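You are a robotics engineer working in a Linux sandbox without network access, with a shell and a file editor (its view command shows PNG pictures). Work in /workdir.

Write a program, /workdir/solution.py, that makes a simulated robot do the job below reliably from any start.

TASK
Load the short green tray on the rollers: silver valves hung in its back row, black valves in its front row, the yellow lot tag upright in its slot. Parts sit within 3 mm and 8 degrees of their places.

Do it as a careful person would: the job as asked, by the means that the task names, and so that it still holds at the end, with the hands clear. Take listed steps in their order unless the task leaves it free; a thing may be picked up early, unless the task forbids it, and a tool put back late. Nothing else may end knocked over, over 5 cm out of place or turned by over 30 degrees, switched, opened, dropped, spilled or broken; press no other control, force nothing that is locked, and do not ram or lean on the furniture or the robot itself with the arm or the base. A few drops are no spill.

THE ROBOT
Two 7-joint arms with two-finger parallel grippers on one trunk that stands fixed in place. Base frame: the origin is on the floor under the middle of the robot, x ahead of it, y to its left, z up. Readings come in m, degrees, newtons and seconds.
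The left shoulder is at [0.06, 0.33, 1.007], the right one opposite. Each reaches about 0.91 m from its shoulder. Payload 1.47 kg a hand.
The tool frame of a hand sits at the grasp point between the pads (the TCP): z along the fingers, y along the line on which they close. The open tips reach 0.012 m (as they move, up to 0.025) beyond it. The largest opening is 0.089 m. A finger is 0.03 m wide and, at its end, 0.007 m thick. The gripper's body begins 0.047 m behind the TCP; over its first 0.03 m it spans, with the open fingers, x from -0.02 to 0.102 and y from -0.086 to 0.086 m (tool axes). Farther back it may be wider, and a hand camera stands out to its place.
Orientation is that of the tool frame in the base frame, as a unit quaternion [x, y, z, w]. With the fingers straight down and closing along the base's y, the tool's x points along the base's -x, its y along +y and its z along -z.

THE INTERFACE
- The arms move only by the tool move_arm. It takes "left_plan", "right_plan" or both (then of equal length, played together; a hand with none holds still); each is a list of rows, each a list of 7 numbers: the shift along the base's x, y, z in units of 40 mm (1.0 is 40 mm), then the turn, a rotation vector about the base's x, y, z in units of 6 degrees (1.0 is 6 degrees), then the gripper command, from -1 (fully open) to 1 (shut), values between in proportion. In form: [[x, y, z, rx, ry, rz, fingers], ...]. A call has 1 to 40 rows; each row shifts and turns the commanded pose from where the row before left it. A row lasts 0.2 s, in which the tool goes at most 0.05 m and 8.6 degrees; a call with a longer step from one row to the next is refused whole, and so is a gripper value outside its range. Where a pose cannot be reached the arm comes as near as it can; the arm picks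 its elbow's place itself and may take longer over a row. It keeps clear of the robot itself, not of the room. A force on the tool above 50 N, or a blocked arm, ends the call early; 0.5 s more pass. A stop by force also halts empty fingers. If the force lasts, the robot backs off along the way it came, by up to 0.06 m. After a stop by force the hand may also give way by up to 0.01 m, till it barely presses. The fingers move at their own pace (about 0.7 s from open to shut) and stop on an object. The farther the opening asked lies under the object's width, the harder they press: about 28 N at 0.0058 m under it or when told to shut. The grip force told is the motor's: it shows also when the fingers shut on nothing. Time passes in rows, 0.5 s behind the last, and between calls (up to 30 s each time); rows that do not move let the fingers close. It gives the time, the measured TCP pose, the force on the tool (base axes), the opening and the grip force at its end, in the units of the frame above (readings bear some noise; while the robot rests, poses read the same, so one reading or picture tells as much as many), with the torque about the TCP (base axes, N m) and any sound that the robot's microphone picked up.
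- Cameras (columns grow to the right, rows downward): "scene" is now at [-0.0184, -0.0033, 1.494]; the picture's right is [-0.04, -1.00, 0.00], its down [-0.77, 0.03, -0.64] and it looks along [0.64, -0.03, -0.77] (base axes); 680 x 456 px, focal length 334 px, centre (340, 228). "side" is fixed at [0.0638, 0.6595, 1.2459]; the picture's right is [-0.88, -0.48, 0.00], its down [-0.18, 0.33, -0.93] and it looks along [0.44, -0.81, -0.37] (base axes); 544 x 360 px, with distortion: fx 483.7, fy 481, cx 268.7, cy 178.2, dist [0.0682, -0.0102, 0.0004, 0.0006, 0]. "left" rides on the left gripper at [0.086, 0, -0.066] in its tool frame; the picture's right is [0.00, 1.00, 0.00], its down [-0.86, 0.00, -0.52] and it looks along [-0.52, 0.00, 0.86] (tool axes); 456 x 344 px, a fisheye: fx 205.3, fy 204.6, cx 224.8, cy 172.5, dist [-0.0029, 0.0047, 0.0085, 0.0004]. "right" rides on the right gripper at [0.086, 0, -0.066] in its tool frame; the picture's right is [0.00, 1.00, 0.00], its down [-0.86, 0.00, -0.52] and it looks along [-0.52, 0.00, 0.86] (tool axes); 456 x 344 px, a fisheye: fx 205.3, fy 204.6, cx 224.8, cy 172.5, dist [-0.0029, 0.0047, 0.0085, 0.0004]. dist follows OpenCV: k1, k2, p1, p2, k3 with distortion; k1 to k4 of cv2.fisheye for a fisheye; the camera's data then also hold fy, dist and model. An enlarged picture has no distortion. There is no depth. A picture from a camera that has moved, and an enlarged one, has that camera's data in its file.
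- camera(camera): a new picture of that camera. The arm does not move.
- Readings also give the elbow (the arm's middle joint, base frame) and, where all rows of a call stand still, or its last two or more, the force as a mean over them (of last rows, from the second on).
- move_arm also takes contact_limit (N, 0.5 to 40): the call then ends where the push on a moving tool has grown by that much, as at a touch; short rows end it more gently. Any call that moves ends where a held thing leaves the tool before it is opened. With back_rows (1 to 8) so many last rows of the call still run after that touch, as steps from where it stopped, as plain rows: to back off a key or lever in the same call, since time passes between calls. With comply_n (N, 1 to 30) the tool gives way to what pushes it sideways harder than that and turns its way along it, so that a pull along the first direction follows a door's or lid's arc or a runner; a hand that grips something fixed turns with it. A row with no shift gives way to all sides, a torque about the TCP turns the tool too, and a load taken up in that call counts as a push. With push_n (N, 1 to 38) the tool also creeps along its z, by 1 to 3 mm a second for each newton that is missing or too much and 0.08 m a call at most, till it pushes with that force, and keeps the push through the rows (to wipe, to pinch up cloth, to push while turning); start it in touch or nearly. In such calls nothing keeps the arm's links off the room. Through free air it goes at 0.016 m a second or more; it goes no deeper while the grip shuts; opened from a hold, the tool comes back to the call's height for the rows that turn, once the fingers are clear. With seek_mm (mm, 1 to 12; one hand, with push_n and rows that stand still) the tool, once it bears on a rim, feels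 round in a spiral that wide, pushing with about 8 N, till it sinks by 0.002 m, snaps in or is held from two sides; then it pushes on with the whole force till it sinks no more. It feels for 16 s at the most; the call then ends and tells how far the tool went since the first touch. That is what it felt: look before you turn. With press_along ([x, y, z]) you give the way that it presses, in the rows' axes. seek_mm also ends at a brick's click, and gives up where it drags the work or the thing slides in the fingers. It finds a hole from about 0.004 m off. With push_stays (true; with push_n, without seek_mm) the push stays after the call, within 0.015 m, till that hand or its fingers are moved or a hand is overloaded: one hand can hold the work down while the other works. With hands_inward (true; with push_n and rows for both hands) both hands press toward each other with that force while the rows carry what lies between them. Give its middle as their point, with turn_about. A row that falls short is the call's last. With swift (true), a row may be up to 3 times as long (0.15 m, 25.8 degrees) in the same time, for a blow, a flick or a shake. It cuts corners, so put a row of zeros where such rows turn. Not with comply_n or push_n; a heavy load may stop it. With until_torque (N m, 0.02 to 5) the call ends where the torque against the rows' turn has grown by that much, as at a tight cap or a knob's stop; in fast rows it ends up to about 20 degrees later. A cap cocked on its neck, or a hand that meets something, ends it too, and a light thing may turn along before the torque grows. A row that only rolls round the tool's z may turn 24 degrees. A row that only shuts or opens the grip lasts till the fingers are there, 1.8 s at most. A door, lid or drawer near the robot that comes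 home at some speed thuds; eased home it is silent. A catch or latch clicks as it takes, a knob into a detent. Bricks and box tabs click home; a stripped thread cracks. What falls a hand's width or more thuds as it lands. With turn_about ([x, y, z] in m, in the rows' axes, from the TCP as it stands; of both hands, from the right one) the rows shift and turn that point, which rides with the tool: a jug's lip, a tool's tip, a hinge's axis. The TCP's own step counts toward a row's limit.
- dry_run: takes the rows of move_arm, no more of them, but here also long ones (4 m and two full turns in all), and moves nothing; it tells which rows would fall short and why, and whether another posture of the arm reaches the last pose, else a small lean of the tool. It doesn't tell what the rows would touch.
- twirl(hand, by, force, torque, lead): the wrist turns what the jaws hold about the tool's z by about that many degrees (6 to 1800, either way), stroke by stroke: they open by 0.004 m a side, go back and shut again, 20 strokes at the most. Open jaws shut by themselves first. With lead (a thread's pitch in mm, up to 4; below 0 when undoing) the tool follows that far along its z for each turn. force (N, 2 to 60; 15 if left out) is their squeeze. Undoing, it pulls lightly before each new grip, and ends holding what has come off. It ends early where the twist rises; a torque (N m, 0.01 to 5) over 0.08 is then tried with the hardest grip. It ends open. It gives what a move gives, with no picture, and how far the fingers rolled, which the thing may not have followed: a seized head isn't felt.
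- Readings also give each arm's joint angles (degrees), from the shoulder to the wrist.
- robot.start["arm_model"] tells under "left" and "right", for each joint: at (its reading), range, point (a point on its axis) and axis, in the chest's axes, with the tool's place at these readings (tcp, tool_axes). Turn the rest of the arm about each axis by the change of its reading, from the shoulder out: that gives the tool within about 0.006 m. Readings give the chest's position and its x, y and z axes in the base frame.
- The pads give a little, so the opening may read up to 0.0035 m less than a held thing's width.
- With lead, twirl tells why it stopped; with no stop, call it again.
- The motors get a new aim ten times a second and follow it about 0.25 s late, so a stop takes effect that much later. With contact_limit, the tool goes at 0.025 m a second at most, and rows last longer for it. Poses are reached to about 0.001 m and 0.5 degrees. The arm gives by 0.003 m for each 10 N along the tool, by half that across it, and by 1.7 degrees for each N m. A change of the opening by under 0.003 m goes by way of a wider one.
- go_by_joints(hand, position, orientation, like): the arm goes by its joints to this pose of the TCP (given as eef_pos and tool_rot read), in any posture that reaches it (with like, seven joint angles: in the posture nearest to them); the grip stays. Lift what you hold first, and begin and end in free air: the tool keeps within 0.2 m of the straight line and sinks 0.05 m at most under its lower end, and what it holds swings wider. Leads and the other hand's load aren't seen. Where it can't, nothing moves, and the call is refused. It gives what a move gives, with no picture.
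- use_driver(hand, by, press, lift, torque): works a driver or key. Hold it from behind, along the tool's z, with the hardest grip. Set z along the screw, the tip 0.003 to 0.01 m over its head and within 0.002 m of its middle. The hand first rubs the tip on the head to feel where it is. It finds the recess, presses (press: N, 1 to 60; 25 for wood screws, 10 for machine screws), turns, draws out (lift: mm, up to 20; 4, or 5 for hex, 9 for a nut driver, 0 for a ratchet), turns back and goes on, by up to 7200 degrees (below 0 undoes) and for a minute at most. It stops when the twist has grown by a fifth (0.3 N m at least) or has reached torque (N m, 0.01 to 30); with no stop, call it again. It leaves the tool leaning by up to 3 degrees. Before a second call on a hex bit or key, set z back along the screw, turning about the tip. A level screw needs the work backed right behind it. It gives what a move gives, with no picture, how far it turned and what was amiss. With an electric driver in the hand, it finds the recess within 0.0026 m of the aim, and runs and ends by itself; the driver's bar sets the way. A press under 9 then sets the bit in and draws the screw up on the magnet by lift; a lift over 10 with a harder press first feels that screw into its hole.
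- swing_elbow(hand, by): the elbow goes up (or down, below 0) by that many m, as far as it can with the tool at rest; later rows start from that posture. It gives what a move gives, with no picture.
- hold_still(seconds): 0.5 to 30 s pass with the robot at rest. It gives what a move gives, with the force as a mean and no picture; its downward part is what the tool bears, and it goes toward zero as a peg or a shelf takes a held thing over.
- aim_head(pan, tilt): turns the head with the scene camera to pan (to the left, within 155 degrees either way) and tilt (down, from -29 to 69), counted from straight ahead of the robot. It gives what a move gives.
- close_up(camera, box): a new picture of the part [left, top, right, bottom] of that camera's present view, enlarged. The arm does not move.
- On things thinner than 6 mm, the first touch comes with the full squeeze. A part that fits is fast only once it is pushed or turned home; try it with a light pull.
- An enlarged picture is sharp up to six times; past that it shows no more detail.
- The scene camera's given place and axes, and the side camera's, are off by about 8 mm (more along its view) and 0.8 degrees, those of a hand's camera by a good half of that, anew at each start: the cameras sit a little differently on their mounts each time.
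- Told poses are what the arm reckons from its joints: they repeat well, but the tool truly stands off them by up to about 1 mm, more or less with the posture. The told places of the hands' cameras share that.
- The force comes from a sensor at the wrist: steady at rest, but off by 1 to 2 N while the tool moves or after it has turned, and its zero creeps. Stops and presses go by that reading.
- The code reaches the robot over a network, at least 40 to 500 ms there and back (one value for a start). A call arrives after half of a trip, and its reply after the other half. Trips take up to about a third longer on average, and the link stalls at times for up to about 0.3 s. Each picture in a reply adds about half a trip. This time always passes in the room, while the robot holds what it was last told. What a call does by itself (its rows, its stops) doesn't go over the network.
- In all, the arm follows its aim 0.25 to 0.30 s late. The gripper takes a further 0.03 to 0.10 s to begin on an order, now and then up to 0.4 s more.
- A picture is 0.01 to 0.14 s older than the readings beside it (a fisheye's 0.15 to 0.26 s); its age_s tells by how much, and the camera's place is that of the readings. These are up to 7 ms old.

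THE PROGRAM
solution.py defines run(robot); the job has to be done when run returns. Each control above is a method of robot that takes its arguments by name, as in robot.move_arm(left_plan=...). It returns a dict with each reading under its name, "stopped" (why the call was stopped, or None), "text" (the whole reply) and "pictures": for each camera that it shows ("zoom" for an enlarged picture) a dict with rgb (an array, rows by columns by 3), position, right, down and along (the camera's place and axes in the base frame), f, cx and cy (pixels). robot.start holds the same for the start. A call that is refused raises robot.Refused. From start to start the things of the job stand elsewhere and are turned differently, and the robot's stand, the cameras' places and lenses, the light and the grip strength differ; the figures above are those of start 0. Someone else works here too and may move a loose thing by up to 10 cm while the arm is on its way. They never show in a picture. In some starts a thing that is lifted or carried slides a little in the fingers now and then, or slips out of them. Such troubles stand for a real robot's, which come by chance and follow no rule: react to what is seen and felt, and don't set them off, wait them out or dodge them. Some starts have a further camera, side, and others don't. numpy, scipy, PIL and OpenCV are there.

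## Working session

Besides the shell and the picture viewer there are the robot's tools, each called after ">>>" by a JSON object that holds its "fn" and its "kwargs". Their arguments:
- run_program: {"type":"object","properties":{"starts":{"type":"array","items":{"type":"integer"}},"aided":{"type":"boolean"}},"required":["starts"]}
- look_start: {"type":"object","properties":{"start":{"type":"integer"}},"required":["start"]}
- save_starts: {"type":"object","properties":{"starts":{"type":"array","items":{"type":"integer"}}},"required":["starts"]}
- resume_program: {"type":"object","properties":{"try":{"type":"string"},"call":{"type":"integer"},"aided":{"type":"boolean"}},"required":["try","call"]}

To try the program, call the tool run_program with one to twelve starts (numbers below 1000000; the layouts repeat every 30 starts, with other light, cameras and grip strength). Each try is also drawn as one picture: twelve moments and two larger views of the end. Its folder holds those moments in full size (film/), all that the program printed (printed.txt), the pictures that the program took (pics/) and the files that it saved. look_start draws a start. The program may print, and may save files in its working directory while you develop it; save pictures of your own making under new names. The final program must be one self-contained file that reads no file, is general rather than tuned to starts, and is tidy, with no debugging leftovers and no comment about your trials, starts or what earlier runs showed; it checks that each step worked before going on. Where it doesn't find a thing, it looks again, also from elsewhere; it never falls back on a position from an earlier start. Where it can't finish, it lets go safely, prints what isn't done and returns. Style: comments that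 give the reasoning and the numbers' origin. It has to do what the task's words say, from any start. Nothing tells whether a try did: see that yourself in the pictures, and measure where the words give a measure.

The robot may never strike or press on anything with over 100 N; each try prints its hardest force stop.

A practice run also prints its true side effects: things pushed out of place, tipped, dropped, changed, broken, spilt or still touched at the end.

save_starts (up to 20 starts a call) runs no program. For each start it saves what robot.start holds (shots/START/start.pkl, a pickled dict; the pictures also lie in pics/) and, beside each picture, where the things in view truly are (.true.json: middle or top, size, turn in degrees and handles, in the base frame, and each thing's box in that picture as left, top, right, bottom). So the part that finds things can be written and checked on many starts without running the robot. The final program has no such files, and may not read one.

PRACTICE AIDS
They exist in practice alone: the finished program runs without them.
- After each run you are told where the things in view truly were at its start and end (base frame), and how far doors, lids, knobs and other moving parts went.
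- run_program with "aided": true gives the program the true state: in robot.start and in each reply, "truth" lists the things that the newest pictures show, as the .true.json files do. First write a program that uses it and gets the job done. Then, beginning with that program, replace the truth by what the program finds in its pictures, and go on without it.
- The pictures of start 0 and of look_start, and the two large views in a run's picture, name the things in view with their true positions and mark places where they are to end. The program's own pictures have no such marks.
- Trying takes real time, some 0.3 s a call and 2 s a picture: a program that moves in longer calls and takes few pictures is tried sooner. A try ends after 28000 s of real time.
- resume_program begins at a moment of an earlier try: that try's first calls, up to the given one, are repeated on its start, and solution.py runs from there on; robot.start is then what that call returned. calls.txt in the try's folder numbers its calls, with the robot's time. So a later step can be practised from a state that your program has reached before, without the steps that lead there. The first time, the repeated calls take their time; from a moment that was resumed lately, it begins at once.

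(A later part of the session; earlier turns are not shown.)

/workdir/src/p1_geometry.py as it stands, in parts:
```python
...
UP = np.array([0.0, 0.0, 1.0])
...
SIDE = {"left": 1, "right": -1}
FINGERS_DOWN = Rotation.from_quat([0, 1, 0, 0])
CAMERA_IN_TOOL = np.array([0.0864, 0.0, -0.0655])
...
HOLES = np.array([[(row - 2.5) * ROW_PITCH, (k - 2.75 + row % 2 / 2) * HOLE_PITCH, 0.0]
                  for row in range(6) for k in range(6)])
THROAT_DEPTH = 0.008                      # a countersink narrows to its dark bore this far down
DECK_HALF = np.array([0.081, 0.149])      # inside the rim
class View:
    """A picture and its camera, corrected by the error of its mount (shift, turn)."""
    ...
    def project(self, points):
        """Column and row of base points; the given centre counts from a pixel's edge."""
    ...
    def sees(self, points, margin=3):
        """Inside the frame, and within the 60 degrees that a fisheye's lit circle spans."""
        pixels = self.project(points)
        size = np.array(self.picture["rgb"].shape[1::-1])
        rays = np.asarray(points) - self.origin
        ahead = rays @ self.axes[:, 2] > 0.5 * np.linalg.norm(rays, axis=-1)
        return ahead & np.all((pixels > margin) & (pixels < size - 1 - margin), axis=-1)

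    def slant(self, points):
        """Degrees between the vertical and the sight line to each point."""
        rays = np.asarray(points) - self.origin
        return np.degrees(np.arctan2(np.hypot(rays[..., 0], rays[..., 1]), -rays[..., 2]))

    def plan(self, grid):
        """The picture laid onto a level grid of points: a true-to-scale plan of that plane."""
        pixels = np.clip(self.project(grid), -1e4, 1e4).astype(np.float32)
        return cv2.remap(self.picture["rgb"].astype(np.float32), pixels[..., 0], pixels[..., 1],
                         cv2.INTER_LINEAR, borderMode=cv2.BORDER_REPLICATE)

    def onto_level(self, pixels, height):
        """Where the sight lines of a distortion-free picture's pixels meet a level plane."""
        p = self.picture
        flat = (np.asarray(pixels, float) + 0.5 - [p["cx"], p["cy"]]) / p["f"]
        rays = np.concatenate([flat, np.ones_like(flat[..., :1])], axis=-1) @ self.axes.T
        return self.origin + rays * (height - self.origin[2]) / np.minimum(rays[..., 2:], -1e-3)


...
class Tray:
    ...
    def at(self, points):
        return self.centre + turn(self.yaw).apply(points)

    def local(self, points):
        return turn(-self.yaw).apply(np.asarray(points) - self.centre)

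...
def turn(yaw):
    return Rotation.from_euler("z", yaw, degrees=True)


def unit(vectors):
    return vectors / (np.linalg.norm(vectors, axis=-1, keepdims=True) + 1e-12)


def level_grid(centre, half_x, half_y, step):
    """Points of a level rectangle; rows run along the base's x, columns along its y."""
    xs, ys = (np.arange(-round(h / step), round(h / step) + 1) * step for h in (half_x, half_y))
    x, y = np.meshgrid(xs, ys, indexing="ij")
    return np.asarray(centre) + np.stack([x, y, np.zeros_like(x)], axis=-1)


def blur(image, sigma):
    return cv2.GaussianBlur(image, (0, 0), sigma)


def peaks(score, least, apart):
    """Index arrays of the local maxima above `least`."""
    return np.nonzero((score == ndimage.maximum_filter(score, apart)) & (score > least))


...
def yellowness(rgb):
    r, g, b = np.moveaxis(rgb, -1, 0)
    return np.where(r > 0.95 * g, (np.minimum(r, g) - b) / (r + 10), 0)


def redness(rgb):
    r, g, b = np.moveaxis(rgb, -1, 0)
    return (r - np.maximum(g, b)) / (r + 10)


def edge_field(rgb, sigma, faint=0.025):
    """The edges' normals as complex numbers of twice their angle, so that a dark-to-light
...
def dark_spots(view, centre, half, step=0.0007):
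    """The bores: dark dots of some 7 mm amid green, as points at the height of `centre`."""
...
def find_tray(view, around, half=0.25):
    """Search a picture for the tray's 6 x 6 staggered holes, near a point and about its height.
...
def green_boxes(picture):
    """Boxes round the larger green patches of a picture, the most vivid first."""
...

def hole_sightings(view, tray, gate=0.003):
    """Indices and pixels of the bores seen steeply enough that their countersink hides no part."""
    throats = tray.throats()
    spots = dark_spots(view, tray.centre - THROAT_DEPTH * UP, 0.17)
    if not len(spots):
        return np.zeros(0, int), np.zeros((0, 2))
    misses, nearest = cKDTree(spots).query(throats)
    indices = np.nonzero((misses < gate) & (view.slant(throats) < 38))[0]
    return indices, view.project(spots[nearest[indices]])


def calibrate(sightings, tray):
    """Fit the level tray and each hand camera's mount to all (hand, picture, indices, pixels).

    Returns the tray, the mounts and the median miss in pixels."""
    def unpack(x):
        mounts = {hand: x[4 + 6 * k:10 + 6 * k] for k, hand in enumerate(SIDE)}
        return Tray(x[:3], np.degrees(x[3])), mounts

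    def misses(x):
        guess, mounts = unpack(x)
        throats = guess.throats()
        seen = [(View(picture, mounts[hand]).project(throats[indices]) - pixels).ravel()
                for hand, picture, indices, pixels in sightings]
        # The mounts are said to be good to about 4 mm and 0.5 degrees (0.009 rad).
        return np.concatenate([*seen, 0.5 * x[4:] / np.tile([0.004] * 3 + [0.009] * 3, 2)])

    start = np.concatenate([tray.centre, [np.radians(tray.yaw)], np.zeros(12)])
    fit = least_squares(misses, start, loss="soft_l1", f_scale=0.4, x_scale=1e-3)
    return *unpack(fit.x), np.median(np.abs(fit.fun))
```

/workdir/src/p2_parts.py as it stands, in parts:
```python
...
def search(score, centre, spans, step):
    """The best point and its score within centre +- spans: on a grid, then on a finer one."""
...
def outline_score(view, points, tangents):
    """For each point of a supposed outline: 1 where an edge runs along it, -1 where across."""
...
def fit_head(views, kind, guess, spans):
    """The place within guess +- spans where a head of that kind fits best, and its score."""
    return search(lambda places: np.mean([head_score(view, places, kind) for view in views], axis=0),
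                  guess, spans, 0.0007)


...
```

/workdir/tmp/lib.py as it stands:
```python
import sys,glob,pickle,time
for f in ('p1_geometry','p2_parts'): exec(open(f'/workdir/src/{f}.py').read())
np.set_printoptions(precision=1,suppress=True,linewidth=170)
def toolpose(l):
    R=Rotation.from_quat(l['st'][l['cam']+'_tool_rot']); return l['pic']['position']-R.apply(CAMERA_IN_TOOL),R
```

```bash
cd /workdir/tmp; cat > t10.py <<'E'
from lib import *
M=pickle.load(open('cal.pkl','rb')); A=[]; P=[]; ims=[]
a=np.linspace(0,2*np.pi,48,endpoint=False); radii=np.c_[np.cos(a),np.sin(a),0*a]; tang=np.cross(UP,radii)
rs=np.arange(0.008,0.016,0.00025)
for d in M:
    if d.endswith(('start3','start11')): continue
    L=pickle.load(open(d+'/log.pkl','rb')); tray,mounts=M[d]
    for k,l in enumerate(L):
        if l['tag']=='pre':
            v=View(l['pic'],mounts[l['cam']])
            head,_=fit_head([v],l['kind'],np.r_[l['head'][:2],tray.centre[2]+0.001],[0.008,0.008,0])
            def sc(X): return np.mean([outline_score(v,X[:,None]+r*radii,tang).mean(-1) for r in (0.0112,0.0140)],0)
            s,e=search(sc,head-[0,0,0.060],[0.008,0.008,0],0.0006)
            P.append([outline_score(v,s+r*radii,tang).mean() for r in rs])
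            t0=min((t for t in l['truth'] if 'valve' in t['name']),key=lambda t:np.linalg.norm(t['centre']-head))
            A.append(np.r_[(s-head)[:2]*1000,e*10,(t0['centre']-head)[:2]*1000,(t0['centre']-s)[:2]*1000])
            ims.append((255*(v.plan(level_grid(s,0.02,0.02,0.00025))[...,::-1]/255.)**0.7).astype(np.uint8))
A=np.array(A); print(A[::5]); print(A.mean(0),A.std(0),A.min(0),A.max(0),sep='\n'); print(np.c_[rs*1000,np.mean(P,0)*10].T)
S=ims[:60]
cv2.imwrite('a.png',np.vstack([np.hstack(S[i:i+12]) for i in range(0,36,12)]))
E
python t10.py
```

```text
[[-4.7  3.   4.9 -2.9  1.3  1.7 -1.7]
 [-4.5  4.   7.3 -1.9  2.9  2.6 -1.2]
 [-4.3  4.3  7.7 -1.5  2.7  2.8 -1.6]
 [-4.2  4.   5.2 -2.4  1.5  1.8 -2.5]
 [-3.9  4.   5.5 -2.2  1.9  1.7 -2.2]
 [-4.7  3.3  4.2 -1.9  2.   2.8 -1.3]
 [-4.5  3.   5.4 -1.5  1.8  3.  -1.2]
 [-3.9  3.4  6.9 -1.5  1.6  2.4 -1.9]
 [-3.5  3.5  6.9 -2.1  1.8  1.4 -1.6]
 [-3.5  4.4  7.4 -2.   2.4  1.4 -1.9]
 [-4.5  2.5  5.  -2.1  1.1  2.4 -1.4]
 [-4.7  3.1  5.6 -2.2  1.5  2.4 -1.6]]
[-4.2  3.7  6.1 -2.1  1.7  2.1 -1.9]
[0.5 0.5 0.9 0.5 0.6 0.5 0.6]
[-5.3  2.5  4.1 -3.1  0.3  1.2 -3.2]
[-3.3  4.5  8.4 -1.   2.9  3.5 -0.5]
[[ 8.   8.2  8.5  8.8  9.   9.3  9.5  9.8 10.  10.3 10.5 10.8 11.  11.3 11.5 11.8 12.  12.3 12.5 12.8 13.  13.3 13.5 13.8 14.  14.3 14.5 14.8 15.  15.3 15.5 15.8]
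 [-0.5 -0.5 -0.5 -0.5 -0.5 -0.4  0.1  1.3  3.1  4.6  5.5  5.8  5.9  5.8  5.2  3.8  1.8  0.1 -0.6 -0.   1.8  4.   5.4  6.   6.4  6.5  6.4  6.3  6.   5.5  4.4  2.9]]
```

View /workdir/tmp/a.png

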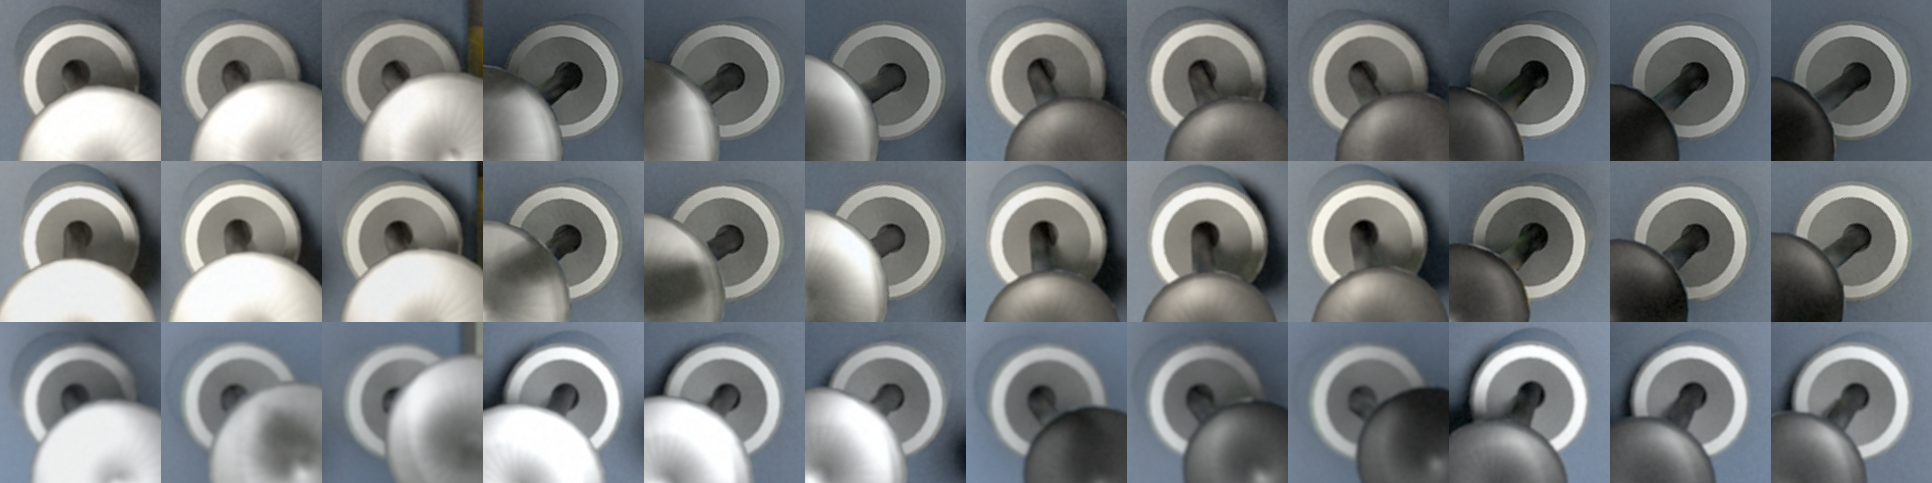

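```bash
cd /workdir; cat > src/p2_parts.py <<'E'


# ---- Finding the valves and the tag ----

# A valve's place is the centre of its head's upper edge; heights count from the tray's deck.
HEAD_RADIUS = {"silver": 0.0147, "black": 0.0122, "red": 0.0137}
HEAD_MARGIN, STEM_RADIUS, VALVE_LENGTH = 0.002, 0.00275, 0.0945
HEAD_IN_CARRIER, HEAD_SEATED = 0.001, {"silver": 0.004, "black": 0.002}
SLEEVE_RADII, SLEEVE_UNDER_HEAD = (0.011, 0.0142), 0.060
TAG_WIDTH, TAG_HEIGHT, TAG_TOP_IN_CARRIER = 0.060, 0.065, -0.025
GOOD_FIT = 0.55     # a head's outline scores 0.65 to 0.97, other things stay under 0.45

ANGLES = np.linspace(0, 2 * np.pi, 48, endpoint=False)
RADII = np.column_stack([np.cos(ANGLES), np.sin(ANGLES), 0 * ANGLES])
TANGENTS = np.cross(UP, RADII)


def search(score, centre, spans, step):
    """The best point and its score within centre +- spans: on a grid, then on a finer one."""
    best, spans = np.asarray(centre, float), np.asarray(spans, float)
    for _ in range(2):
        axes = [np.arange(-round(span / step), round(span / step) + 1) * step for span in spans]
        points = best + np.stack(np.meshgrid(*axes, indexing="ij"), axis=-1).reshape(-1, len(axes))
        scores = score(points)
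        best, spans, step = points[scores.argmax()], np.minimum(spans, step), step / 4
    return best, scores.max()


def outline_score(view, points, tangents):
    """For supposed outlines (points along the last but one axis): 1 if an edge runs all along."""
    pixels = view.project(points)
    run = view.project(points + 1e-4 * tangents) - pixels
    normal = 1j * (run[..., 0] + 1j * run[..., 1])
    seen = ndimage.map_coordinates(view.edges, [pixels[..., 1], pixels[..., 0]], order=1)
    return (seen * np.exp(-2j * np.angle(normal))).real.mean(axis=-1)


def head_score(view, places, kind):
    """How well level heads fit at these places. A head's outline is its upper edge on the far
    side and the lower edge of its margin on the side toward the camera."""
    near = RADII @ (view.origin - places.mean(axis=0)) > 0
    outline = places[:, None] + HEAD_RADIUS[kind] * RADII - HEAD_MARGIN * near[:, None] * UP
    return outline_score(view, outline, TANGENTS)


def fit_head(views, kind, guess, spans):
    """The place within guess +- spans where a head of that kind fits best, and its score."""
    return search(lambda places: np.mean([head_score(view, places, kind) for view in views], axis=0),
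                  guess, spans, 0.0007)


def identify_head(views, guess, spans):
    """The kind and place of the head near a guess, or None.

    Silver is tried before black, as its domed face holds smaller circles too."""
    for kind in HEAD_RADIUS:
        place, score = fit_head(views, kind, guess, spans)
        if score > GOOD_FIT:
            colours = [view.plan(level_grid(place, 0.006, 0.006, 0.001)) for view in views]
            return "red" if redness(np.mean(colours, axis=(0, 1, 2))) > 0.35 else kind, place
    return None


def ring_score(field, radius):
    """For each pixel: how well edges run round a circle of that many pixels (1 at best)."""
    reach = int(radius + 4)
    rows, columns = np.mgrid[-reach:reach + 1, -reach:reach + 1]
    offset = columns + 1j * rows
    ring = np.exp(-0.5 * ((np.abs(offset) - radius) / 0.7) ** 2)
    kernel = ring / ring.sum() * np.exp(2j * np.angle(offset))
    return sum(cv2.filter2D(part(field).astype(np.float32), -1, part(kernel).astype(np.float32))
               for part in (np.real, np.imag))


def survey_heads(views, grid):
    """(kind, place) of the heads at the grid's height, from overlapping pictures.

    A head lies at the same spot in the plans of all pictures. The sleeves' rings, which look
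    much alike, stand lower and so shift from plan to plan: two pictures have to agree."""
    step = grid[0, 1, 1] - grid[0, 0, 1]
    usable = np.array([view.sees(grid, 15) & (view.slant(grid) < 48) for view in views])
    fields = [edge_field(view.plan(grid), 1.0) for view in views]
    rings = [np.max([ring_score(field, radius / step) for radius in HEAD_RADIUS.values()], axis=0)
             for field in fields]
    agreed = np.sort(ndimage.maximum_filter(rings, (1, 3, 3)) * usable, axis=0)[-2]
    found = [identify_head([view for view, valid in zip(views, usable[:, i, j]) if valid],
                           grid[i, j], [0.002, 0.002, 0.003])
             for i, j in zip(*peaks(blur(agreed, 0.7), 0.4, round(0.04 / step)))
             if usable[:, i, j].sum() >= 2]
    return [(kind, np.array([*place[:2], grid[0, 0, 2]])) for kind, place in filter(None, found)]


def stem_direction(view, head):
    """The way from a head down its stem. The valve leans by some 3 degrees in its sleeve, with
    its tip under the middle of the sleeve's white ring; without a ring it is taken as plumb."""
    def score(centres):
        return np.mean([outline_score(view, centres[:, None] + radius * RADII, TANGENTS)
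                        for radius in SLEEVE_RADII], axis=0)

    ring, fit = search(score, head - SLEEVE_UNDER_HEAD * UP, [0.008, 0.008, 0], 0.0006)
    return unit(np.array([*(ring - head)[:2], -VALVE_LENGTH])) if fit > 0.3 else -UP


def held_valve(view, kind, head, tip, across):
    """Head and tip of the valve in the fingers, from where they were when it was gripped.

    The head shows how far it has slid down, the stem's two long edges how far it has swung
    `across` the view. The polished tip itself mirrors the deck and can't be made out."""
    def head_fit(moves):
        return head_score(view, head + moves @ [-UP, across], kind)

    def stem_fit(swings):
        stems = (tip + swings * across - head)[:, None]
        middle = head + np.linspace(0.4, 0.9, 40)[:, None] * stems
        flank = STEM_RADIUS * unit(np.cross(stems, middle - view.origin))
        return np.mean([outline_score(view, middle + sign * flank, stems) for sign in (-1, 1)], axis=0)

    move, fit = search(head_fit, [0.006, 0], [0.010, 0.0015], 0.0005)
    if fit > 0.25:
        head, tip = head + move @ [-UP, across], tip - move[0] * UP
    swing, fit = search(stem_fit, [0], [0.016], 0.0004)
    return head, tip + swing * across * (fit > 0.4)


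def yellow_bars(view, around, half, step=0.0005):
    """Yellow patches about as long as the tag is wide, in the plan at the height of `around`.

    Each is (middle, yaw, length, breadth), the largest first; yaw 0 means long along y.
    Seen from straight above, the tag is a bar of 60 x 4 mm; the rollers' stops are short."""
    grid = level_grid(around, half, half, step)
    yellow = (yellowness(blur(view.plan(grid), 1.0)) > 0.45) & view.sees(grid)
    labels, _ = ndimage.label(ndimage.binary_opening(yellow, iterations=2))
    bars = []
    for n, window in enumerate(ndimage.find_objects(labels), 1):
        points = grid[window][labels[window] == n]
        middle, (first, second), angle = cv2.minAreaRect(points[:, :2].astype(np.float32))
        yaw = ((angle if second > first else angle - 90) + 90) % 180 - 90
        if 0.75 < max(first, second) / TAG_WIDTH < 1.7:
            bars.append((len(points), (np.array([*middle, around[2]]), yaw, max(first, second), min(first, second))))
    return [bar for _, bar in sorted(bars, key=lambda entry: -entry[0])]
E
cat > src/p3_hand.py <<'E'


# ---- Moving the arms ----

SHOULDER_X, SHOULDER_Y = 0.06, 0.33
FULL_OPENING = 0.0892
FINGER_REACH, FINGER_HALF_WIDTH = 0.0235, 0.015     # the tips beyond the TCP, at a small opening
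TOUCH = 6.0                                         # N: well over the 2 N of error in a moving reading


class Trouble(Exception):
    """A step did not work out."""


def upright(yaw, pitch=0.0):
    """Fingers down and turned by yaw. A pitch about the closing line makes the camera look
    more steeply; one below 0 draws the wrist back toward the camera's side."""
    return Rotation.from_euler("ZY", [yaw, pitch], degrees=True) * FINGERS_DOWN


def tilting(source, goal):
    """The small rotation that takes one direction to another."""
    axis = np.cross(unit(source), unit(goal))
    return Rotation.from_rotvec(unit(axis) * np.arcsin(np.linalg.norm(axis)))


class Hand:
    """One arm with its gripper and camera."""

    def __init__(self, robot, name):
        self.robot, self.name, self.side = robot, name, SIDE[name]
        self.shoulder = np.array([SHOULDER_X, self.side * SHOULDER_Y])
        self.readings = robot.start
        self.mount = np.zeros(6)
        self.fingers = -1.0
        # The told TCP and the told camera differ by a steady millimetre: reckon as the camera does.
        camera = self.look().origin
        self.offset = camera - self.rotation.apply(CAMERA_IN_TOOL) - self.reading("eef_pos")

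    def reading(self, key):
        return np.array(self.readings[f"{self.name}_{key}"])

    @property
    def position(self):
        return self.reading("eef_pos") + self.offset

    @property
    def rotation(self):
        return Rotation.from_quat(self.reading("tool_rot"))

    def look(self, box=None):
        if box is None:
            return View(self.robot.camera(camera=self.name)["pictures"][self.name], self.mount)
        return View(self.robot.close_up(camera=self.name, box=box)["pictures"]["zoom"], self.mount)

    def yaw_for(self, target, extra=50):
        """A yaw that suits the wrist: its last joint reads about `extra` - 180, and ends at -175."""
        away = target[:2] - self.shoulder
        return np.degrees(np.arctan2(away[1], away[0])) + self.side * extra

    def pitch_for(self, target, yaw):
        """With plumb fingers the arm ends 0.67 m from its shoulder: toward there, lean the wrist back."""
        away = target[:2] - self.shoulder
        ahead = away @ turn(yaw).apply([1, 0, 0])[:2]
        return -np.sign(ahead) * np.interp(np.linalg.norm(away), [0.61, 0.70], [0, 12])

    def try_move(self, *way, step=0.04, **options):
        """Go straight through the (position, rotation) waypoints; tells if it got to the last."""
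        position, rotation, rows = self.position, self.rotation, []
        for goal, aim in way:
            shift, spin = goal - position, (aim * rotation.inv()).as_rotvec(degrees=True)
            count = int(1 + max(np.linalg.norm(shift) / step, np.linalg.norm(spin) / 8))
            rows += count * [[*(shift / count / 0.04), *(spin / count / 6), self.fingers]]
            # The arm follows a good row late: a still row keeps corners sharp and pictures true.
            rows.append([0] * 6 + [self.fingers])
            position, rotation = goal, aim
        for first in range(0, len(rows), 40):
            self.readings = self.robot.move_arm(**{f"{self.name}_plan": rows[first:first + 40]}, **options)
            if self.readings["stopped"]:
                return False
        return (np.linalg.norm(self.position - position) < 0.003
                and (self.rotation * rotation.inv()).magnitude() < np.radians(2))

    def move(self, *way, **options):
        if not self.try_move(*way, **options):
            raise Trouble(f"the {self.name} arm fell short: {self.readings['stopped'] or 'out of reach'}")

    def feel_to(self, position, rotation):
        """Go slowly and stop at a touch; gives the distance that was left."""
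        self.try_move((position, rotation), step=0.01, contact_limit=TOUCH)
        return np.linalg.norm(self.position - position)

    def rise_to(self, height):
        if self.position[2] < height - 0.003:
            self.move((np.array([*self.position[:2], height]), self.rotation))

    def view_from(self, place, rotation, box=None):
        """A picture with the camera at about that place; it knows where it really was taken."""
        if not self.try_move((place - rotation.apply(CAMERA_IN_TOOL), rotation)) and self.readings["stopped"]:
            raise Trouble(f"the {self.name} arm was stopped: {self.readings['stopped']}")
        return self.look(box)

    def open_on_the_way(self, gap):
        self.fingers = max(-1.0, 1 - 2 * gap / FULL_OPENING)

    def grip(self, gap):
        self.open_on_the_way(gap)
        self.readings = self.robot.move_arm(**{f"{self.name}_plan": [[0] * 6 + [self.fingers]]})

    def park(self, middle_y=0.0):
        """Out to its own side, over all that stands on the bench, in a posture fit for the work."""
        place = np.array([0.36, middle_y + self.side * 0.38, 1.15])
        rotation = upright(self.yaw_for(place))
        self.rise_to(1.05)
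        # An arm whose wrist is wound the other way would swing its elbow down onto the bench.
        if self.reading("joint angles")[6] < 0:
            self.try_move((place, rotation))
        else:
            self.try_move((place, self.rotation))
        if self.reading("joint angles")[6] > 0 or self.reading("elbow")[2] < 1.2:
            like = [-self.side * self.yaw_for(place, 0), 0, 0, 110, 0, 70, -130]
            self.readings = self.robot.go_by_joints(hand=self.name, position=list(place),
                                                    orientation=list(rotation.as_quat()), like=like)
        if np.linalg.norm(self.position - place) > 0.03:
            raise Trouble(f"the {self.name} arm can't get clear")
E
cat > src/p4_job.py <<'E'


# ---- The job ----

ROWS = {"silver": HOLES[30:], "black": HOLES[:6]}       # back row and front row, from right to left
RIM_HEIGHT = 0.010
SLOT_MOUTH, SLOT_DEPTH = np.array([0.0975, 0.0, 0.015]), 0.025
CARRIER_Y = 0.29                                        # the carriers stand on either side of the tray

# The fingers' gap on each part: heads of 30 and 25 mm less the pads' give. A red head has 28 mm.
GAP = {"silver": 0.0294, "black": 0.0246, "tag": 0.004}
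# How far beyond the TCP a part's top is taken: 15 and 21 mm of pad stay under it against slides.
HEAD_DEPTH, TAG_DEPTH = 0.009, 0.003
CARRY_HEIGHT = 0.030                                    # of a part's lower end over the deck

# Parts of the hand cameras' pictures: the ground ahead of the fingers, and what they hold.
WIDE_BOX, NEAR_BOX, HELD_BOX = [115, 20, 335, 240], [145, 50, 305, 210], [130, 100, 320, 290]


class Job:
    def __init__(self, robot):
        self.robot = robot
        self.hands = [Hand(robot, name) for name in SIDE]
        self.active = None          # the hand that is not parked
        self.taken = None           # (kind, position, rotation) of the grasp, while a part is held
        self.tray = None
        self.valves = []            # (kind, place) of the heads in the carriers
        self.tag_guesses = []
        self.seated = {kind: [False] * len(row) for kind, row in ROWS.items()}
        self.tag_seated = False

    # -- Hands --

    def use(self, hand):
        """Only one hand at a time is over the bench."""
        if self.active not in (None, hand):
            self.active.park(self.tray.centre[1])
        self.active = hand
        return hand

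    def hand_for(self, place):
        return self.use(self.hands[0 if self.tray.local(place)[1] > 0 else 1])

    def holds(self):
        return self.taken is not None and abs(self.active.reading("finger_gap") - GAP[self.taken[0]]) < 0.0013

    def take(self, kind, position, rotation):
        """Come down on a part along the fingers, grip it and check it by its width."""
        hand = self.active
        hand.move((position + 0.035 * UP, rotation))
        if hand.feel_to(position, rotation) > 0.003:
            raise Trouble(f"the fingers met something on the way down to the {kind} part")
        hand.grip(0)
        self.taken = kind, position, rotation
        if not self.holds():
            self.release()
            raise Trouble(f"what the fingers closed on was not as wide as a {kind} part")

    def carry(self, *way, step=0.03):
        arrived = self.active.try_move(*way, step=step)
        if not self.holds():
            raise Trouble(f"the {self.taken[0]} part left the fingers")
        if not arrived:
            raise Trouble(f"the {self.taken[0]} part could not be carried: {self.active.readings['stopped']}")

    def release(self):
        """Open by 4 mm a side only, as the neighbours are near, and go up."""
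        hand, kind = self.active, self.taken[0]
        hand.grip(max(GAP[kind], hand.reading("finger_gap")) + 0.009)
        self.taken = None
        hand.rise_to(hand.position[2] + 0.045)

    def free_hand(self):
        """After a trouble: put back what is still held where it came from, and go up."""
        hand = self.active
        if self.taken and hand.reading("finger_gap") > 0.002:
            _, position, rotation = self.taken
            above = np.array([*position[:2], self.tray.centre[2] + CARRY_HEIGHT + VALVE_LENGTH + HEAD_DEPTH])
            hand.try_move((np.array([*hand.position[:2], above[2]]), hand.rotation), (above, rotation), step=0.02)
            hand.feel_to(position, rotation)
            self.release()
        self.taken = None
        if hand and self.tray:
            hand.rise_to(self.tray.centre[2] + 0.1)

    # -- Looking --

    def sight_tray(self):
        """Find the tray roughly with the head's camera, turning the head if need be.

        The big green tray beside the rollers is out of one arm's reach, and so ruled out."""
        for aim in (None, (0, 55), (20, 50), (-20, 50), (0, 40), (0, 65)):
            if aim:
                self.robot.aim_head(pan=aim[0], tilt=aim[1])
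            picture = self.robot.camera(camera="scene")["pictures"]["scene"]
            for box in green_boxes(picture)[:3]:
                box = np.clip(box, 0, 2 * picture["rgb"].shape[1::-1]).astype(int).tolist()
                view = View(self.robot.close_up(camera="scene", box=box)["pictures"]["zoom"])
                # Any bench height will do to begin with: the holes' spacing gives the true one.
                middle = view.onto_level([view.picture["cx"], view.picture["cy"]], 0.82)
                tray, holes = find_tray(view, middle, 0.3) or (None, 0)
                if holes >= 16 and abs(tray.centre[1]) < 0.3 and 0.7 < tray.centre[2] < 1.0:
                    return tray
        raise Trouble("the tray was not found")

    def calibrate_cameras(self):
        """Fix the tray and the hand cameras' mounts from the holes, seen at several wrist turns."""
        # Camera place over the tray (left hand's), yaw and pitch.
        stations = [((-0.03, 0.06, 0.20), 25, 0), ((0, 0.03, 0.19), 70, 25),
                    ((0, 0.05, 0.16), 125, 0), ((-0.03, 0, 0.16), 70, -10)]
        for _ in range(3):
            found = []
            for hand in self.hands:
                self.use(hand)
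                for place, extra, pitch in stations:
                    view = hand.view_from(self.tray.at(np.multiply(place, [1, hand.side, 1])),
                                          upright(hand.yaw_for(self.tray.centre, extra), pitch))
                    tray, holes = find_tray(view, self.tray.centre) or (None, 0)
                    if holes >= 12:
                        found.append((hand.name, view, tray))
            if not found:
                self.use(None)
                self.tray = self.sight_tray()
                continue
            # A picture that took the pattern a hole further on is 33 mm or more off the others.
            self.tray = Tray(np.median([tray.centre for *_, tray in found], axis=0),
                             np.median([tray.yaw for *_, tray in found]))
            sightings = [(name, view.picture, *hole_sightings(view, tray)) for name, view, tray in found
                         if np.linalg.norm((tray.centre - self.tray.centre)[:2]) < 0.02]
            if all(sum(name == seen[0] for seen in sightings) >= 3 for name in SIDE):
                tray, mounts, miss = calibrate(sightings, self.tray)
                if miss < 0.6:
                    self.tray = tray
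                    for hand in self.hands:
                        hand.mount = mounts[hand.name]
                    return
        raise Trouble("the hand cameras could not make out the tray's holes")

    def follow_tray(self, view):
        """The tray rolls a little between its stops, and may be moved: measure it anew."""
        tray = shifted_tray(view, self.tray)
        if tray is None:
            tray, holes = find_tray(self.active.look(), self.tray.centre) or (None, 0)
            if holes < 8:
                raise Trouble("the tray is not where it was")
            tray.centre[2] = self.tray.centre[2]
        self.tray = tray

    def survey(self, hand, spread=0.0):
        """Note the valves and the tag on a hand's side; with a spread, from other places too."""
        self.use(hand)
        views = []
        for x, y in [(0, -0.05), (0, 0.05)] + [(-spread, -spread), (spread, spread), (0, 2 * spread)] * (spread > 0):
            place = self.tray.at([x - 0.01, hand.side * (CARRIER_Y + y), 0.22])
            views.append(hand.view_from(place, upright(hand.yaw_for(place, 60), 20), WIDE_BOX))
        middle = self.tray.at([0, hand.side * (CARRIER_Y + 0.05), 0])

        def is_here(place):
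            return hand.side * self.tray.local(place)[1] > DECK_HALF[1]

        heads = survey_heads(views, level_grid(middle + HEAD_IN_CARRIER * UP, 0.2, 0.2, 0.0008))
        self.valves = ([valve for valve in self.valves if not is_here(valve[1])]
                       + [valve for valve in heads if is_here(valve[1])])
        bars = [bar for view in views for bar in yellow_bars(view, middle + TAG_TOP_IN_CARRIER * UP, 0.2, 0.001)]
        self.tag_guesses = ([bar for bar in self.tag_guesses if not is_here(bar[0])]
                            + [bar for bar in bars if is_here(bar[0])])

    def inspect(self):
        """Check each place of both rows from two sides: the right head, centred and fully down."""
        hand = self.use(self.active or self.hands[0])
        hand.rise_to(self.tray.centre[2] + 0.12)
        hand.open_on_the_way(FULL_OPENING)
        yaw = self.tray.yaw + hand.side * 10
        views = [hand.view_from(self.tray.at([-0.06, hand.side * y, 0.21]), upright(yaw, 5)) for y in (0.07, -0.05)]
        self.follow_tray(views[-1])
        for kind, row in ROWS.items():
            for k, seat in enumerate(self.tray.at(row) + HEAD_SEATED[kind] * UP):
                found, place = identify_head(views, seat, [0.004, 0.004, 0.006]) or (None, seat)
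                self.seated[kind][k] = found == kind and np.all(np.abs(place - seat) < [0.003, 0.003, 0.004])

    # -- The valves --

    def load_row(self, kind):
        """Fill a row, each hand from its own end inward; tells if it is full."""
        seated, searches, troubles = self.seated[kind], 0, 0
        while not all(seated) and troubles < 8:
            valves = [place for name, place in self.valves if name == kind]
            try:
                if valves:
                    # Stay with the hand that is out, and take the valve nearest to the tray first.
                    self.load_valve(kind, min(valves, key=lambda place: (
                        self.active.side * self.tray.local(place)[1] < 0, abs(self.tray.local(place)[1]))))
                elif searches < 2:
                    searches += 1
                    self.inspect()
                    for hand in self.hands * (not all(seated)):
                        self.survey(hand, spread=0.04 * searches)
                else:
                    break
            except Trouble as trouble:
                print(f"Trying again, as {trouble}.")
                troubles, searches = troubles + 1, 0
                self.free_hand()
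        return all(seated)

    def load_valve(self, kind, guess):
        self.valves = [valve for valve in self.valves if valve[1] is not guess]
        hand = self.hand_for(guess)
        empty = [k for k, seated in enumerate(self.seated[kind]) if not seated]
        k = empty[-1] if hand.side > 0 else empty[0]
        hole = self.tray.at(ROWS[kind][k])
        # The fingers close along the row, so that they keep off the back and front rims.
        yaw = self.tray.yaw + hand.side * max(0, hand.side * (hand.yaw_for(hole, 20) - self.tray.yaw))
        pitch = hand.pitch_for(hole, yaw)
        head, tip = self.pick_valve(kind, guess, pitch)
        self.hang_valve(kind, ROWS[kind][k], head, tip, upright(yaw, pitch))
        self.check_seat(kind, ROWS[kind][k], yaw)
        self.seated[kind][k] = True

    def pick_valve(self, kind, guess, pitch):
        """Take a valve by the edge of its head; gives its head and tip in the tool's frame."""
        hand = self.active
        yaw = hand.yaw_for(guess)
        hand.open_on_the_way(GAP[kind] + 0.013)
        # From 55 mm aside, the head leaves most of its sleeve in sight.
        view = hand.view_from(guess + turn(yaw).apply([-0.055, 0, 0.14]), upright(yaw), NEAR_BOX)
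        head, fit = fit_head([view], kind, guess, [0.012, 0.012, 0])
        if fit < GOOD_FIT - 0.1:
            raise Trouble(f"a {kind} valve is no longer where it was")
        stem = stem_direction(view, head)
        rotation = tilting(-UP, stem) * upright(yaw, pitch)
        position = head - rotation.apply([0, 0, HEAD_DEPTH])
        self.take(kind, position, rotation)
        ends = hand.rotation.inv().apply([head, head + VALVE_LENGTH * stem] - hand.position)
        # Out of the sleeve, which is 35 mm deep, along the stem; then over the other heads.
        drawn = position - 0.04 * stem
        lift = self.tray.centre[2] + CARRY_HEIGHT + VALVE_LENGTH - head[2]
        self.carry((drawn, rotation), (drawn + (lift - 0.04) * UP, rotation), step=0.02)
        return ends

    def hang_valve(self, kind, hole, head, tip, rotation):
        """Let the held valve down into a hole (tray's frame) till the fingers near the deck."""
        hand = self.active

        def pose(tip_height, ahead=0.0):
            plumb = tilting(rotation.apply(tip - head), -UP) * rotation
            return self.tray.at(hole + [ahead, 0, tip_height]) - plumb.apply(tip), plumb

        # A countersink leads the tip in from 8 mm off. If it lands on the deck all the same, it
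        # has swung along the camera's line of sight, where the picture can't tell.
        for ahead in (0, 0.008, -0.008):
            self.carry(pose(CARRY_HEIGHT))
            view = hand.look(HELD_BOX)
            self.follow_tray(view)
            ends = held_valve(view, kind, *(hand.position + hand.rotation.apply([head, tip])),
                              hand.rotation.apply([0, 1, 0]))
            head, tip = hand.rotation.inv().apply(ends - hand.position)
            self.carry(pose(0.018, ahead))
            position, plumb = pose(0)
            corners = plumb.apply([[x, 0, FINGER_REACH] for x in (-FINGER_HALF_WIDTH, FINGER_HALF_WIDTH)])
            # At the two corner holes the outer finger stands over the rim.
            floor = self.tray.centre[2] + RIM_HEIGHT * (abs(hole[1]) + 0.03 > DECK_HALF[1])
            position[2] = floor + 0.004 - corners[:, 2].min()
            if ahead and hand.feel_to(*pose(-0.015, ahead)) > 0.003:
                continue
            left = hand.feel_to(position, plumb)
            if left < 0.008 or not self.holds():
                return self.release()
            self.carry((hand.position + (pose(CARRY_HEIGHT)[0][2] - hand.position[2]) * UP, hand.rotation))
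        raise Trouble(f"a {kind} valve would not go into its hole")

    def check_seat(self, kind, hole, yaw):
        view = self.active.view_from(self.tray.at(hole + [-0.045, 0, 0.16]), upright(yaw), WIDE_BOX)
        self.follow_tray(view)
        seat = self.tray.at(hole) + HEAD_SEATED[kind] * UP
        place, fit = fit_head([view], kind, seat, [0.006, 0.006, 0])
        if fit < GOOD_FIT or np.linalg.norm(place - seat) > 0.003:
            raise Trouble(f"a {kind} valve is not seen hanging in its hole")

    # -- The tag --

    def sight_tag(self, top, yaw):
        """The middle and yaw of the tag's top edge, from straight above a guess of them, or None."""
        hand = self.active
        hand.open_on_the_way(0.022)
        for _ in range(3):
            rotation = upright(yaw + hand.side * 90, 10)
            view = hand.view_from(top + turn(yaw).apply([0, -0.01 * hand.side, 0.17]), rotation, NEAR_BOX)
            bars = yellow_bars(view, top, 0.07)
            if not bars:
                break
            top, yaw, length, breadth = bars[0]
            if abs(length - TAG_WIDTH) < 0.004 and breadth < 0.007:
                return top, yaw
        return None

    def load_tag(self):
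        searches, troubles = 0, 0
        while not self.tag_seated and troubles < 4:
            try:
                if self.tag_guesses:
                    top, yaw, *_ = self.tag_guesses.pop(0)
                    self.hand_for(top)
                    found = self.sight_tag(top, yaw)
                    if found:
                        self.move_tag(*found)
                elif searches < 2:
                    searches += 1
                    for hand in self.hands:
                        self.survey(hand, spread=0.04 * searches)
                else:
                    break
            except Trouble as trouble:
                print(f"Trying again, as {trouble}.")
                troubles, searches = troubles + 1, 0
                self.free_hand()

    def move_tag(self, top, yaw):
        """Carry the tag to the slot without turning it round, so that its text still faces the front."""
        hand = self.active
        pitch = hand.pitch_for(self.tray.at(SLOT_MOUTH), self.tray.yaw + hand.side * 90)
        rotation = upright(yaw + hand.side * 90, pitch)
        foot = rotation.inv().apply(-(TAG_DEPTH + TAG_HEIGHT) * UP)
        position = top + TAG_DEPTH * UP
        self.take("tag", position, rotation)

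        def pose(foot_height, aside=0.0):
            aligned = upright(self.tray.yaw + hand.side * 90, pitch)
            return self.tray.at(SLOT_MOUTH + [0, aside, foot_height]) - aligned.apply(foot), aligned

        clear = CARRY_HEIGHT - SLOT_MOUTH[2] + 0.005
        self.carry((np.array([*position[:2], pose(clear)[0][2]]), rotation), step=0.02)
        # The slot's mouth is 5 mm longer than the tag is wide, and the tag may turn between the pads.
        for aside in (0, 0.004, -0.004, 0.008, -0.008):
            self.carry(pose(clear, aside))
            self.follow_tray(hand.look(HELD_BOX))
            self.carry(pose(clear - 0.005, aside))
            # Aimed 3 mm past the bottom; a tag that has slid in the fingers touches it sooner.
            if hand.feel_to(*pose(-SLOT_DEPTH - 0.003, aside)) < 0.018 or not self.holds():
                self.release()
                return self.check_tag()
        raise Trouble("the tag would not go into its slot")

    def check_tag(self):
        self.active.rise_to(self.tray.centre[2] + 0.13)
        top = self.tray.at(SLOT_MOUTH) + (TAG_HEIGHT - SLOT_DEPTH) * UP
        found = self.sight_tag(top, self.tray.yaw)
        self.tag_seated = (found is not None and np.linalg.norm(found[0] - top) < 0.004
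                           and abs(found[1] - self.tray.yaw) < 6)
        if not self.tag_seated:
            raise Trouble("the tag is not seen standing in its slot")

    # -- All of it --

    def work(self):
        for hand in self.hands:
            hand.park()
        self.tray = self.sight_tray()
        self.calibrate_cameras()
        for hand in reversed(self.hands):
            self.survey(hand)
        # In the order of the leaflet behind the tray; what the last look finds amiss gets a second round.
        for _ in range(2):
            for kind in ROWS:
                self.load_row(kind)
            self.load_tag()
            self.inspect()
            if not self.missing():
                break

    def missing(self):
        counts = {kind: seated.count(False) for kind, seated in self.seated.items()}
        return ([f"{count} {kind} valve(s)" for kind, count in counts.items() if count]
                + ["the lot tag"] * (not self.tag_seated))


def run(robot):
    job = Job(robot)
    for step in (job.work, job.free_hand, lambda: job.use(None)):
        try:
            step()
        except (Trouble, robot.Refused) as trouble:
            print(f"Giving up, as {trouble}.")
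    missing = job.missing()
    print(f"Not in place: {', '.join(missing)}." if missing else "The tray is loaded.")
E
python - <<'E'
s=open('/workdir/src/p1_geometry.py').read()
s=s.replace('''def calibrate(sightings''','''def shifted_tray(view, tray):
    """The tray after a shift of up to 12 mm, if three of its bores agree on that, else None."""
    indices, spots = match_bores(view, tray, 0.012)
    shifts = spots - tray.throats()[indices]
    if len(shifts) < 3:
        return None
    agreeing = shifts[np.linalg.norm(shifts - np.median(shifts, axis=0), axis=1) < 0.0015]
    if len(agreeing) < max(3, 0.6 * len(shifts)):
        return None
    return Tray(tray.centre + agreeing.mean(axis=0), tray.yaw)


def calibrate(sightings''')
a=s.index("def hole_sightings"); b=s.index("def shifted_tray")
s=s[:a]+'''def match_bores(view, tray, gate):
    """Indices and places of the bores seen steeply enough that their countersink hides no part."""
    throats = tray.throats()
    spots = dark_spots(view, tray.centre - THROAT_DEPTH * UP, 0.17)
    if not len(spots):
        return np.zeros(0, int), spots
    misses, nearest = cKDTree(spots).query(throats)
    indices = np.nonzero((misses < gate) & (view.slant(throats) < 38))[0]
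    return indices, spots[nearest[indices]]


def hole_sightings(view, tray):
    indices, spots = match_bores(view, tray, 0.003)
    return indices, view.project(spots)


'''+s[b:]
open('/workdir/src/p1_geometry.py','w').write(s)
E
cat > src/dev_tail.py <<'E'


# ======== development logging (not part of the final program) ========
import pickle as _pickle, sys as _sys, time as _time, traceback as _tb
_LOG = []
_TXT = open("dev.txt", "w")


def _say(*a):
    print(*a, file=_TXT, flush=True)


def _where():
    f, names = _sys._getframe(2), []
    while f:
        n = f.f_code.co_name
        if n in ("run", "_inner"): 
            if n == "run": break
        elif not n.startswith("<") and n not in ("try_move", "move", "look", "view_from", "work", "load_row", "load_valve"):
            names.append(n)
        f = f.f_back
    return "/".join(names[::-1][-3:])


class _Robot:
    def __init__(s, robot):
        s._r, s.start, s.Refused, s._st, s._n = robot, robot.start, robot.Refused, robot.start, 0

    def __getattr__(s, name):
        def call(**kw):
            w = _where(); s._n += 1
            try:
                r = getattr(s._r, name)(**kw)
            except s.Refused as e:
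                _say(s._n, w, name, "REFUSED", str(e)[:300]); raise
            if name in ("camera", "close_up"):
                p = r["pictures"]["zoom" if name == "close_up" else kw["camera"]]
                j = _JOB[0] if _JOB else None
                _LOG.append(dict(n=s._n, cam=kw["camera"], box=kw.get("box"), tag=w.split("/")[-1], where=w, pic=p, truth=r.get("truth"),
                                 st={k: v for k, v in s._st.items() if k != "pictures"},
                                 tray=j and j.tray and (j.tray.centre.copy(), j.tray.yaw), mounts=j and {h.name: h.mount for h in j.hands}))
                _say(s._n, w, name, kw["camera"], "log", len(_LOG) - 1)
            elif "left_eef_pos" in r:
                s._st = r
                h = kw.get("hand") or ("left" if "left_plan" in kw else "right")
                R = Rotation.from_quat(r[h + "_tool_rot"]); p = np.array(r[h + "_eef_pos"])
                extra = [l[:150] for l in r["text"].split("\n") if l and not l.startswith(("left", "right", "time", "chest", "head", "stopped", "truth"))]
                held = [(t["name"][:3], np.round(1000 * R.inv().apply(t["centre"] - p)).astype(int).tolist(), t.get("tilt")) for t in r.get("truth") or []
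                        if ("valve" in t["name"] or "tag" in t["name"]) and "carrier" not in t["name"] and np.linalg.norm(R.inv().apply(t["centre"] - p)[:2]) < 0.02]
                _say(s._n, w, name[:4], h[0], r["time"], np.round(p, 4), np.round((R * FINGERS_DOWN.inv()).as_euler("ZYX", degrees=True)).astype(int),
                     "F", r[h + "_contact_force"], "gap", r[h + "_finger_gap"], "j", np.round(r[h + "_joint angles"]).astype(int), "ez", r[h + "_elbow"][2],
                     *held, "STOP " + r["stopped"][:200] if r["stopped"] else "", *extra)
            return r
        return call


def _trace(name, show):
    f = globals()[name]
    def _inner(*a, **k):
        r = f(*a, **k)
        _say("   >", name, show(r, *a)); return r
    globals()[name] = _inner


_mm = lambda v: np.round(1000 * np.asarray(v, float), 1).tolist()
_trace("held_valve", lambda r, v, k, h, t, *a: (_mm(r[0] - h), _mm(r[1] - t)))
_trace("stem_direction", lambda r, *a: _mm(r * VALVE_LENGTH))
_trace("shifted_tray", lambda r, v, t: r and _mm(r.centre - t.centre))
_trace("find_tray", lambda r, *a: r and (_mm(r[0].centre), round(r[0].yaw, 1), r[1]))
_trace("calibrate", lambda r, *a: (_mm(r[0].centre), round(r[0].yaw, 2), [_mm(m) for m in r[1].values()], round(r[2], 2)))
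_trace("survey_heads", lambda r, *a: [(k, _mm(p[:2])) for k, p in r])
_trace("yellow_bars", lambda r, *a: [(_mm(b[0]), round(b[1], 1), _mm(b[2:])) for b in r])
_fit = fit_head
def fit_head(views, kind, guess, spans):
    r = _fit(views, kind, guess, spans)
    if spans[0] > 0.003: _say("   > fit_head", kind, _mm(r[0] - guess), round(r[1], 2))
    return r


_JOB = []
_init = Job.__init__
def _job_init(self, robot):
    _init(self, robot); _JOB.append(self)
Job.__init__ = _job_init
_run = run
def run(robot):
    try:
        _run(_Robot(robot))
    finally:
        _pickle.dump(_LOG, open("log.pkl", "wb"))
E
cat > build.sh <<'E'
#!/bin/bash
cd /workdir
cat src/p0_doc.py src/p1_geometry.py src/p2_parts.py src/p2b_fallen.py src/p3_hand.py src/p4_job.py 2>/dev/null > solution.py
[ "$1" = dev ] && cat src/dev_tail.py >> solution.py
[ -n "$2" ] && cat $2 >> solution.py
python -m py_compile solution.py && wc -l solution.py; rm -rf __pycache__
E
chmod +x build.sh; ./build.sh dev; python -c "import scipy,cv2,numpy; print(scipy.__version__,cv2.__version__,numpy.__version__)"; python -m pyflakes solution.py 2>&1 | head
```

```text
1028 solution.py
1.16.1 4.12.0 2.3.5
python3.13: No module named pyflakes
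```

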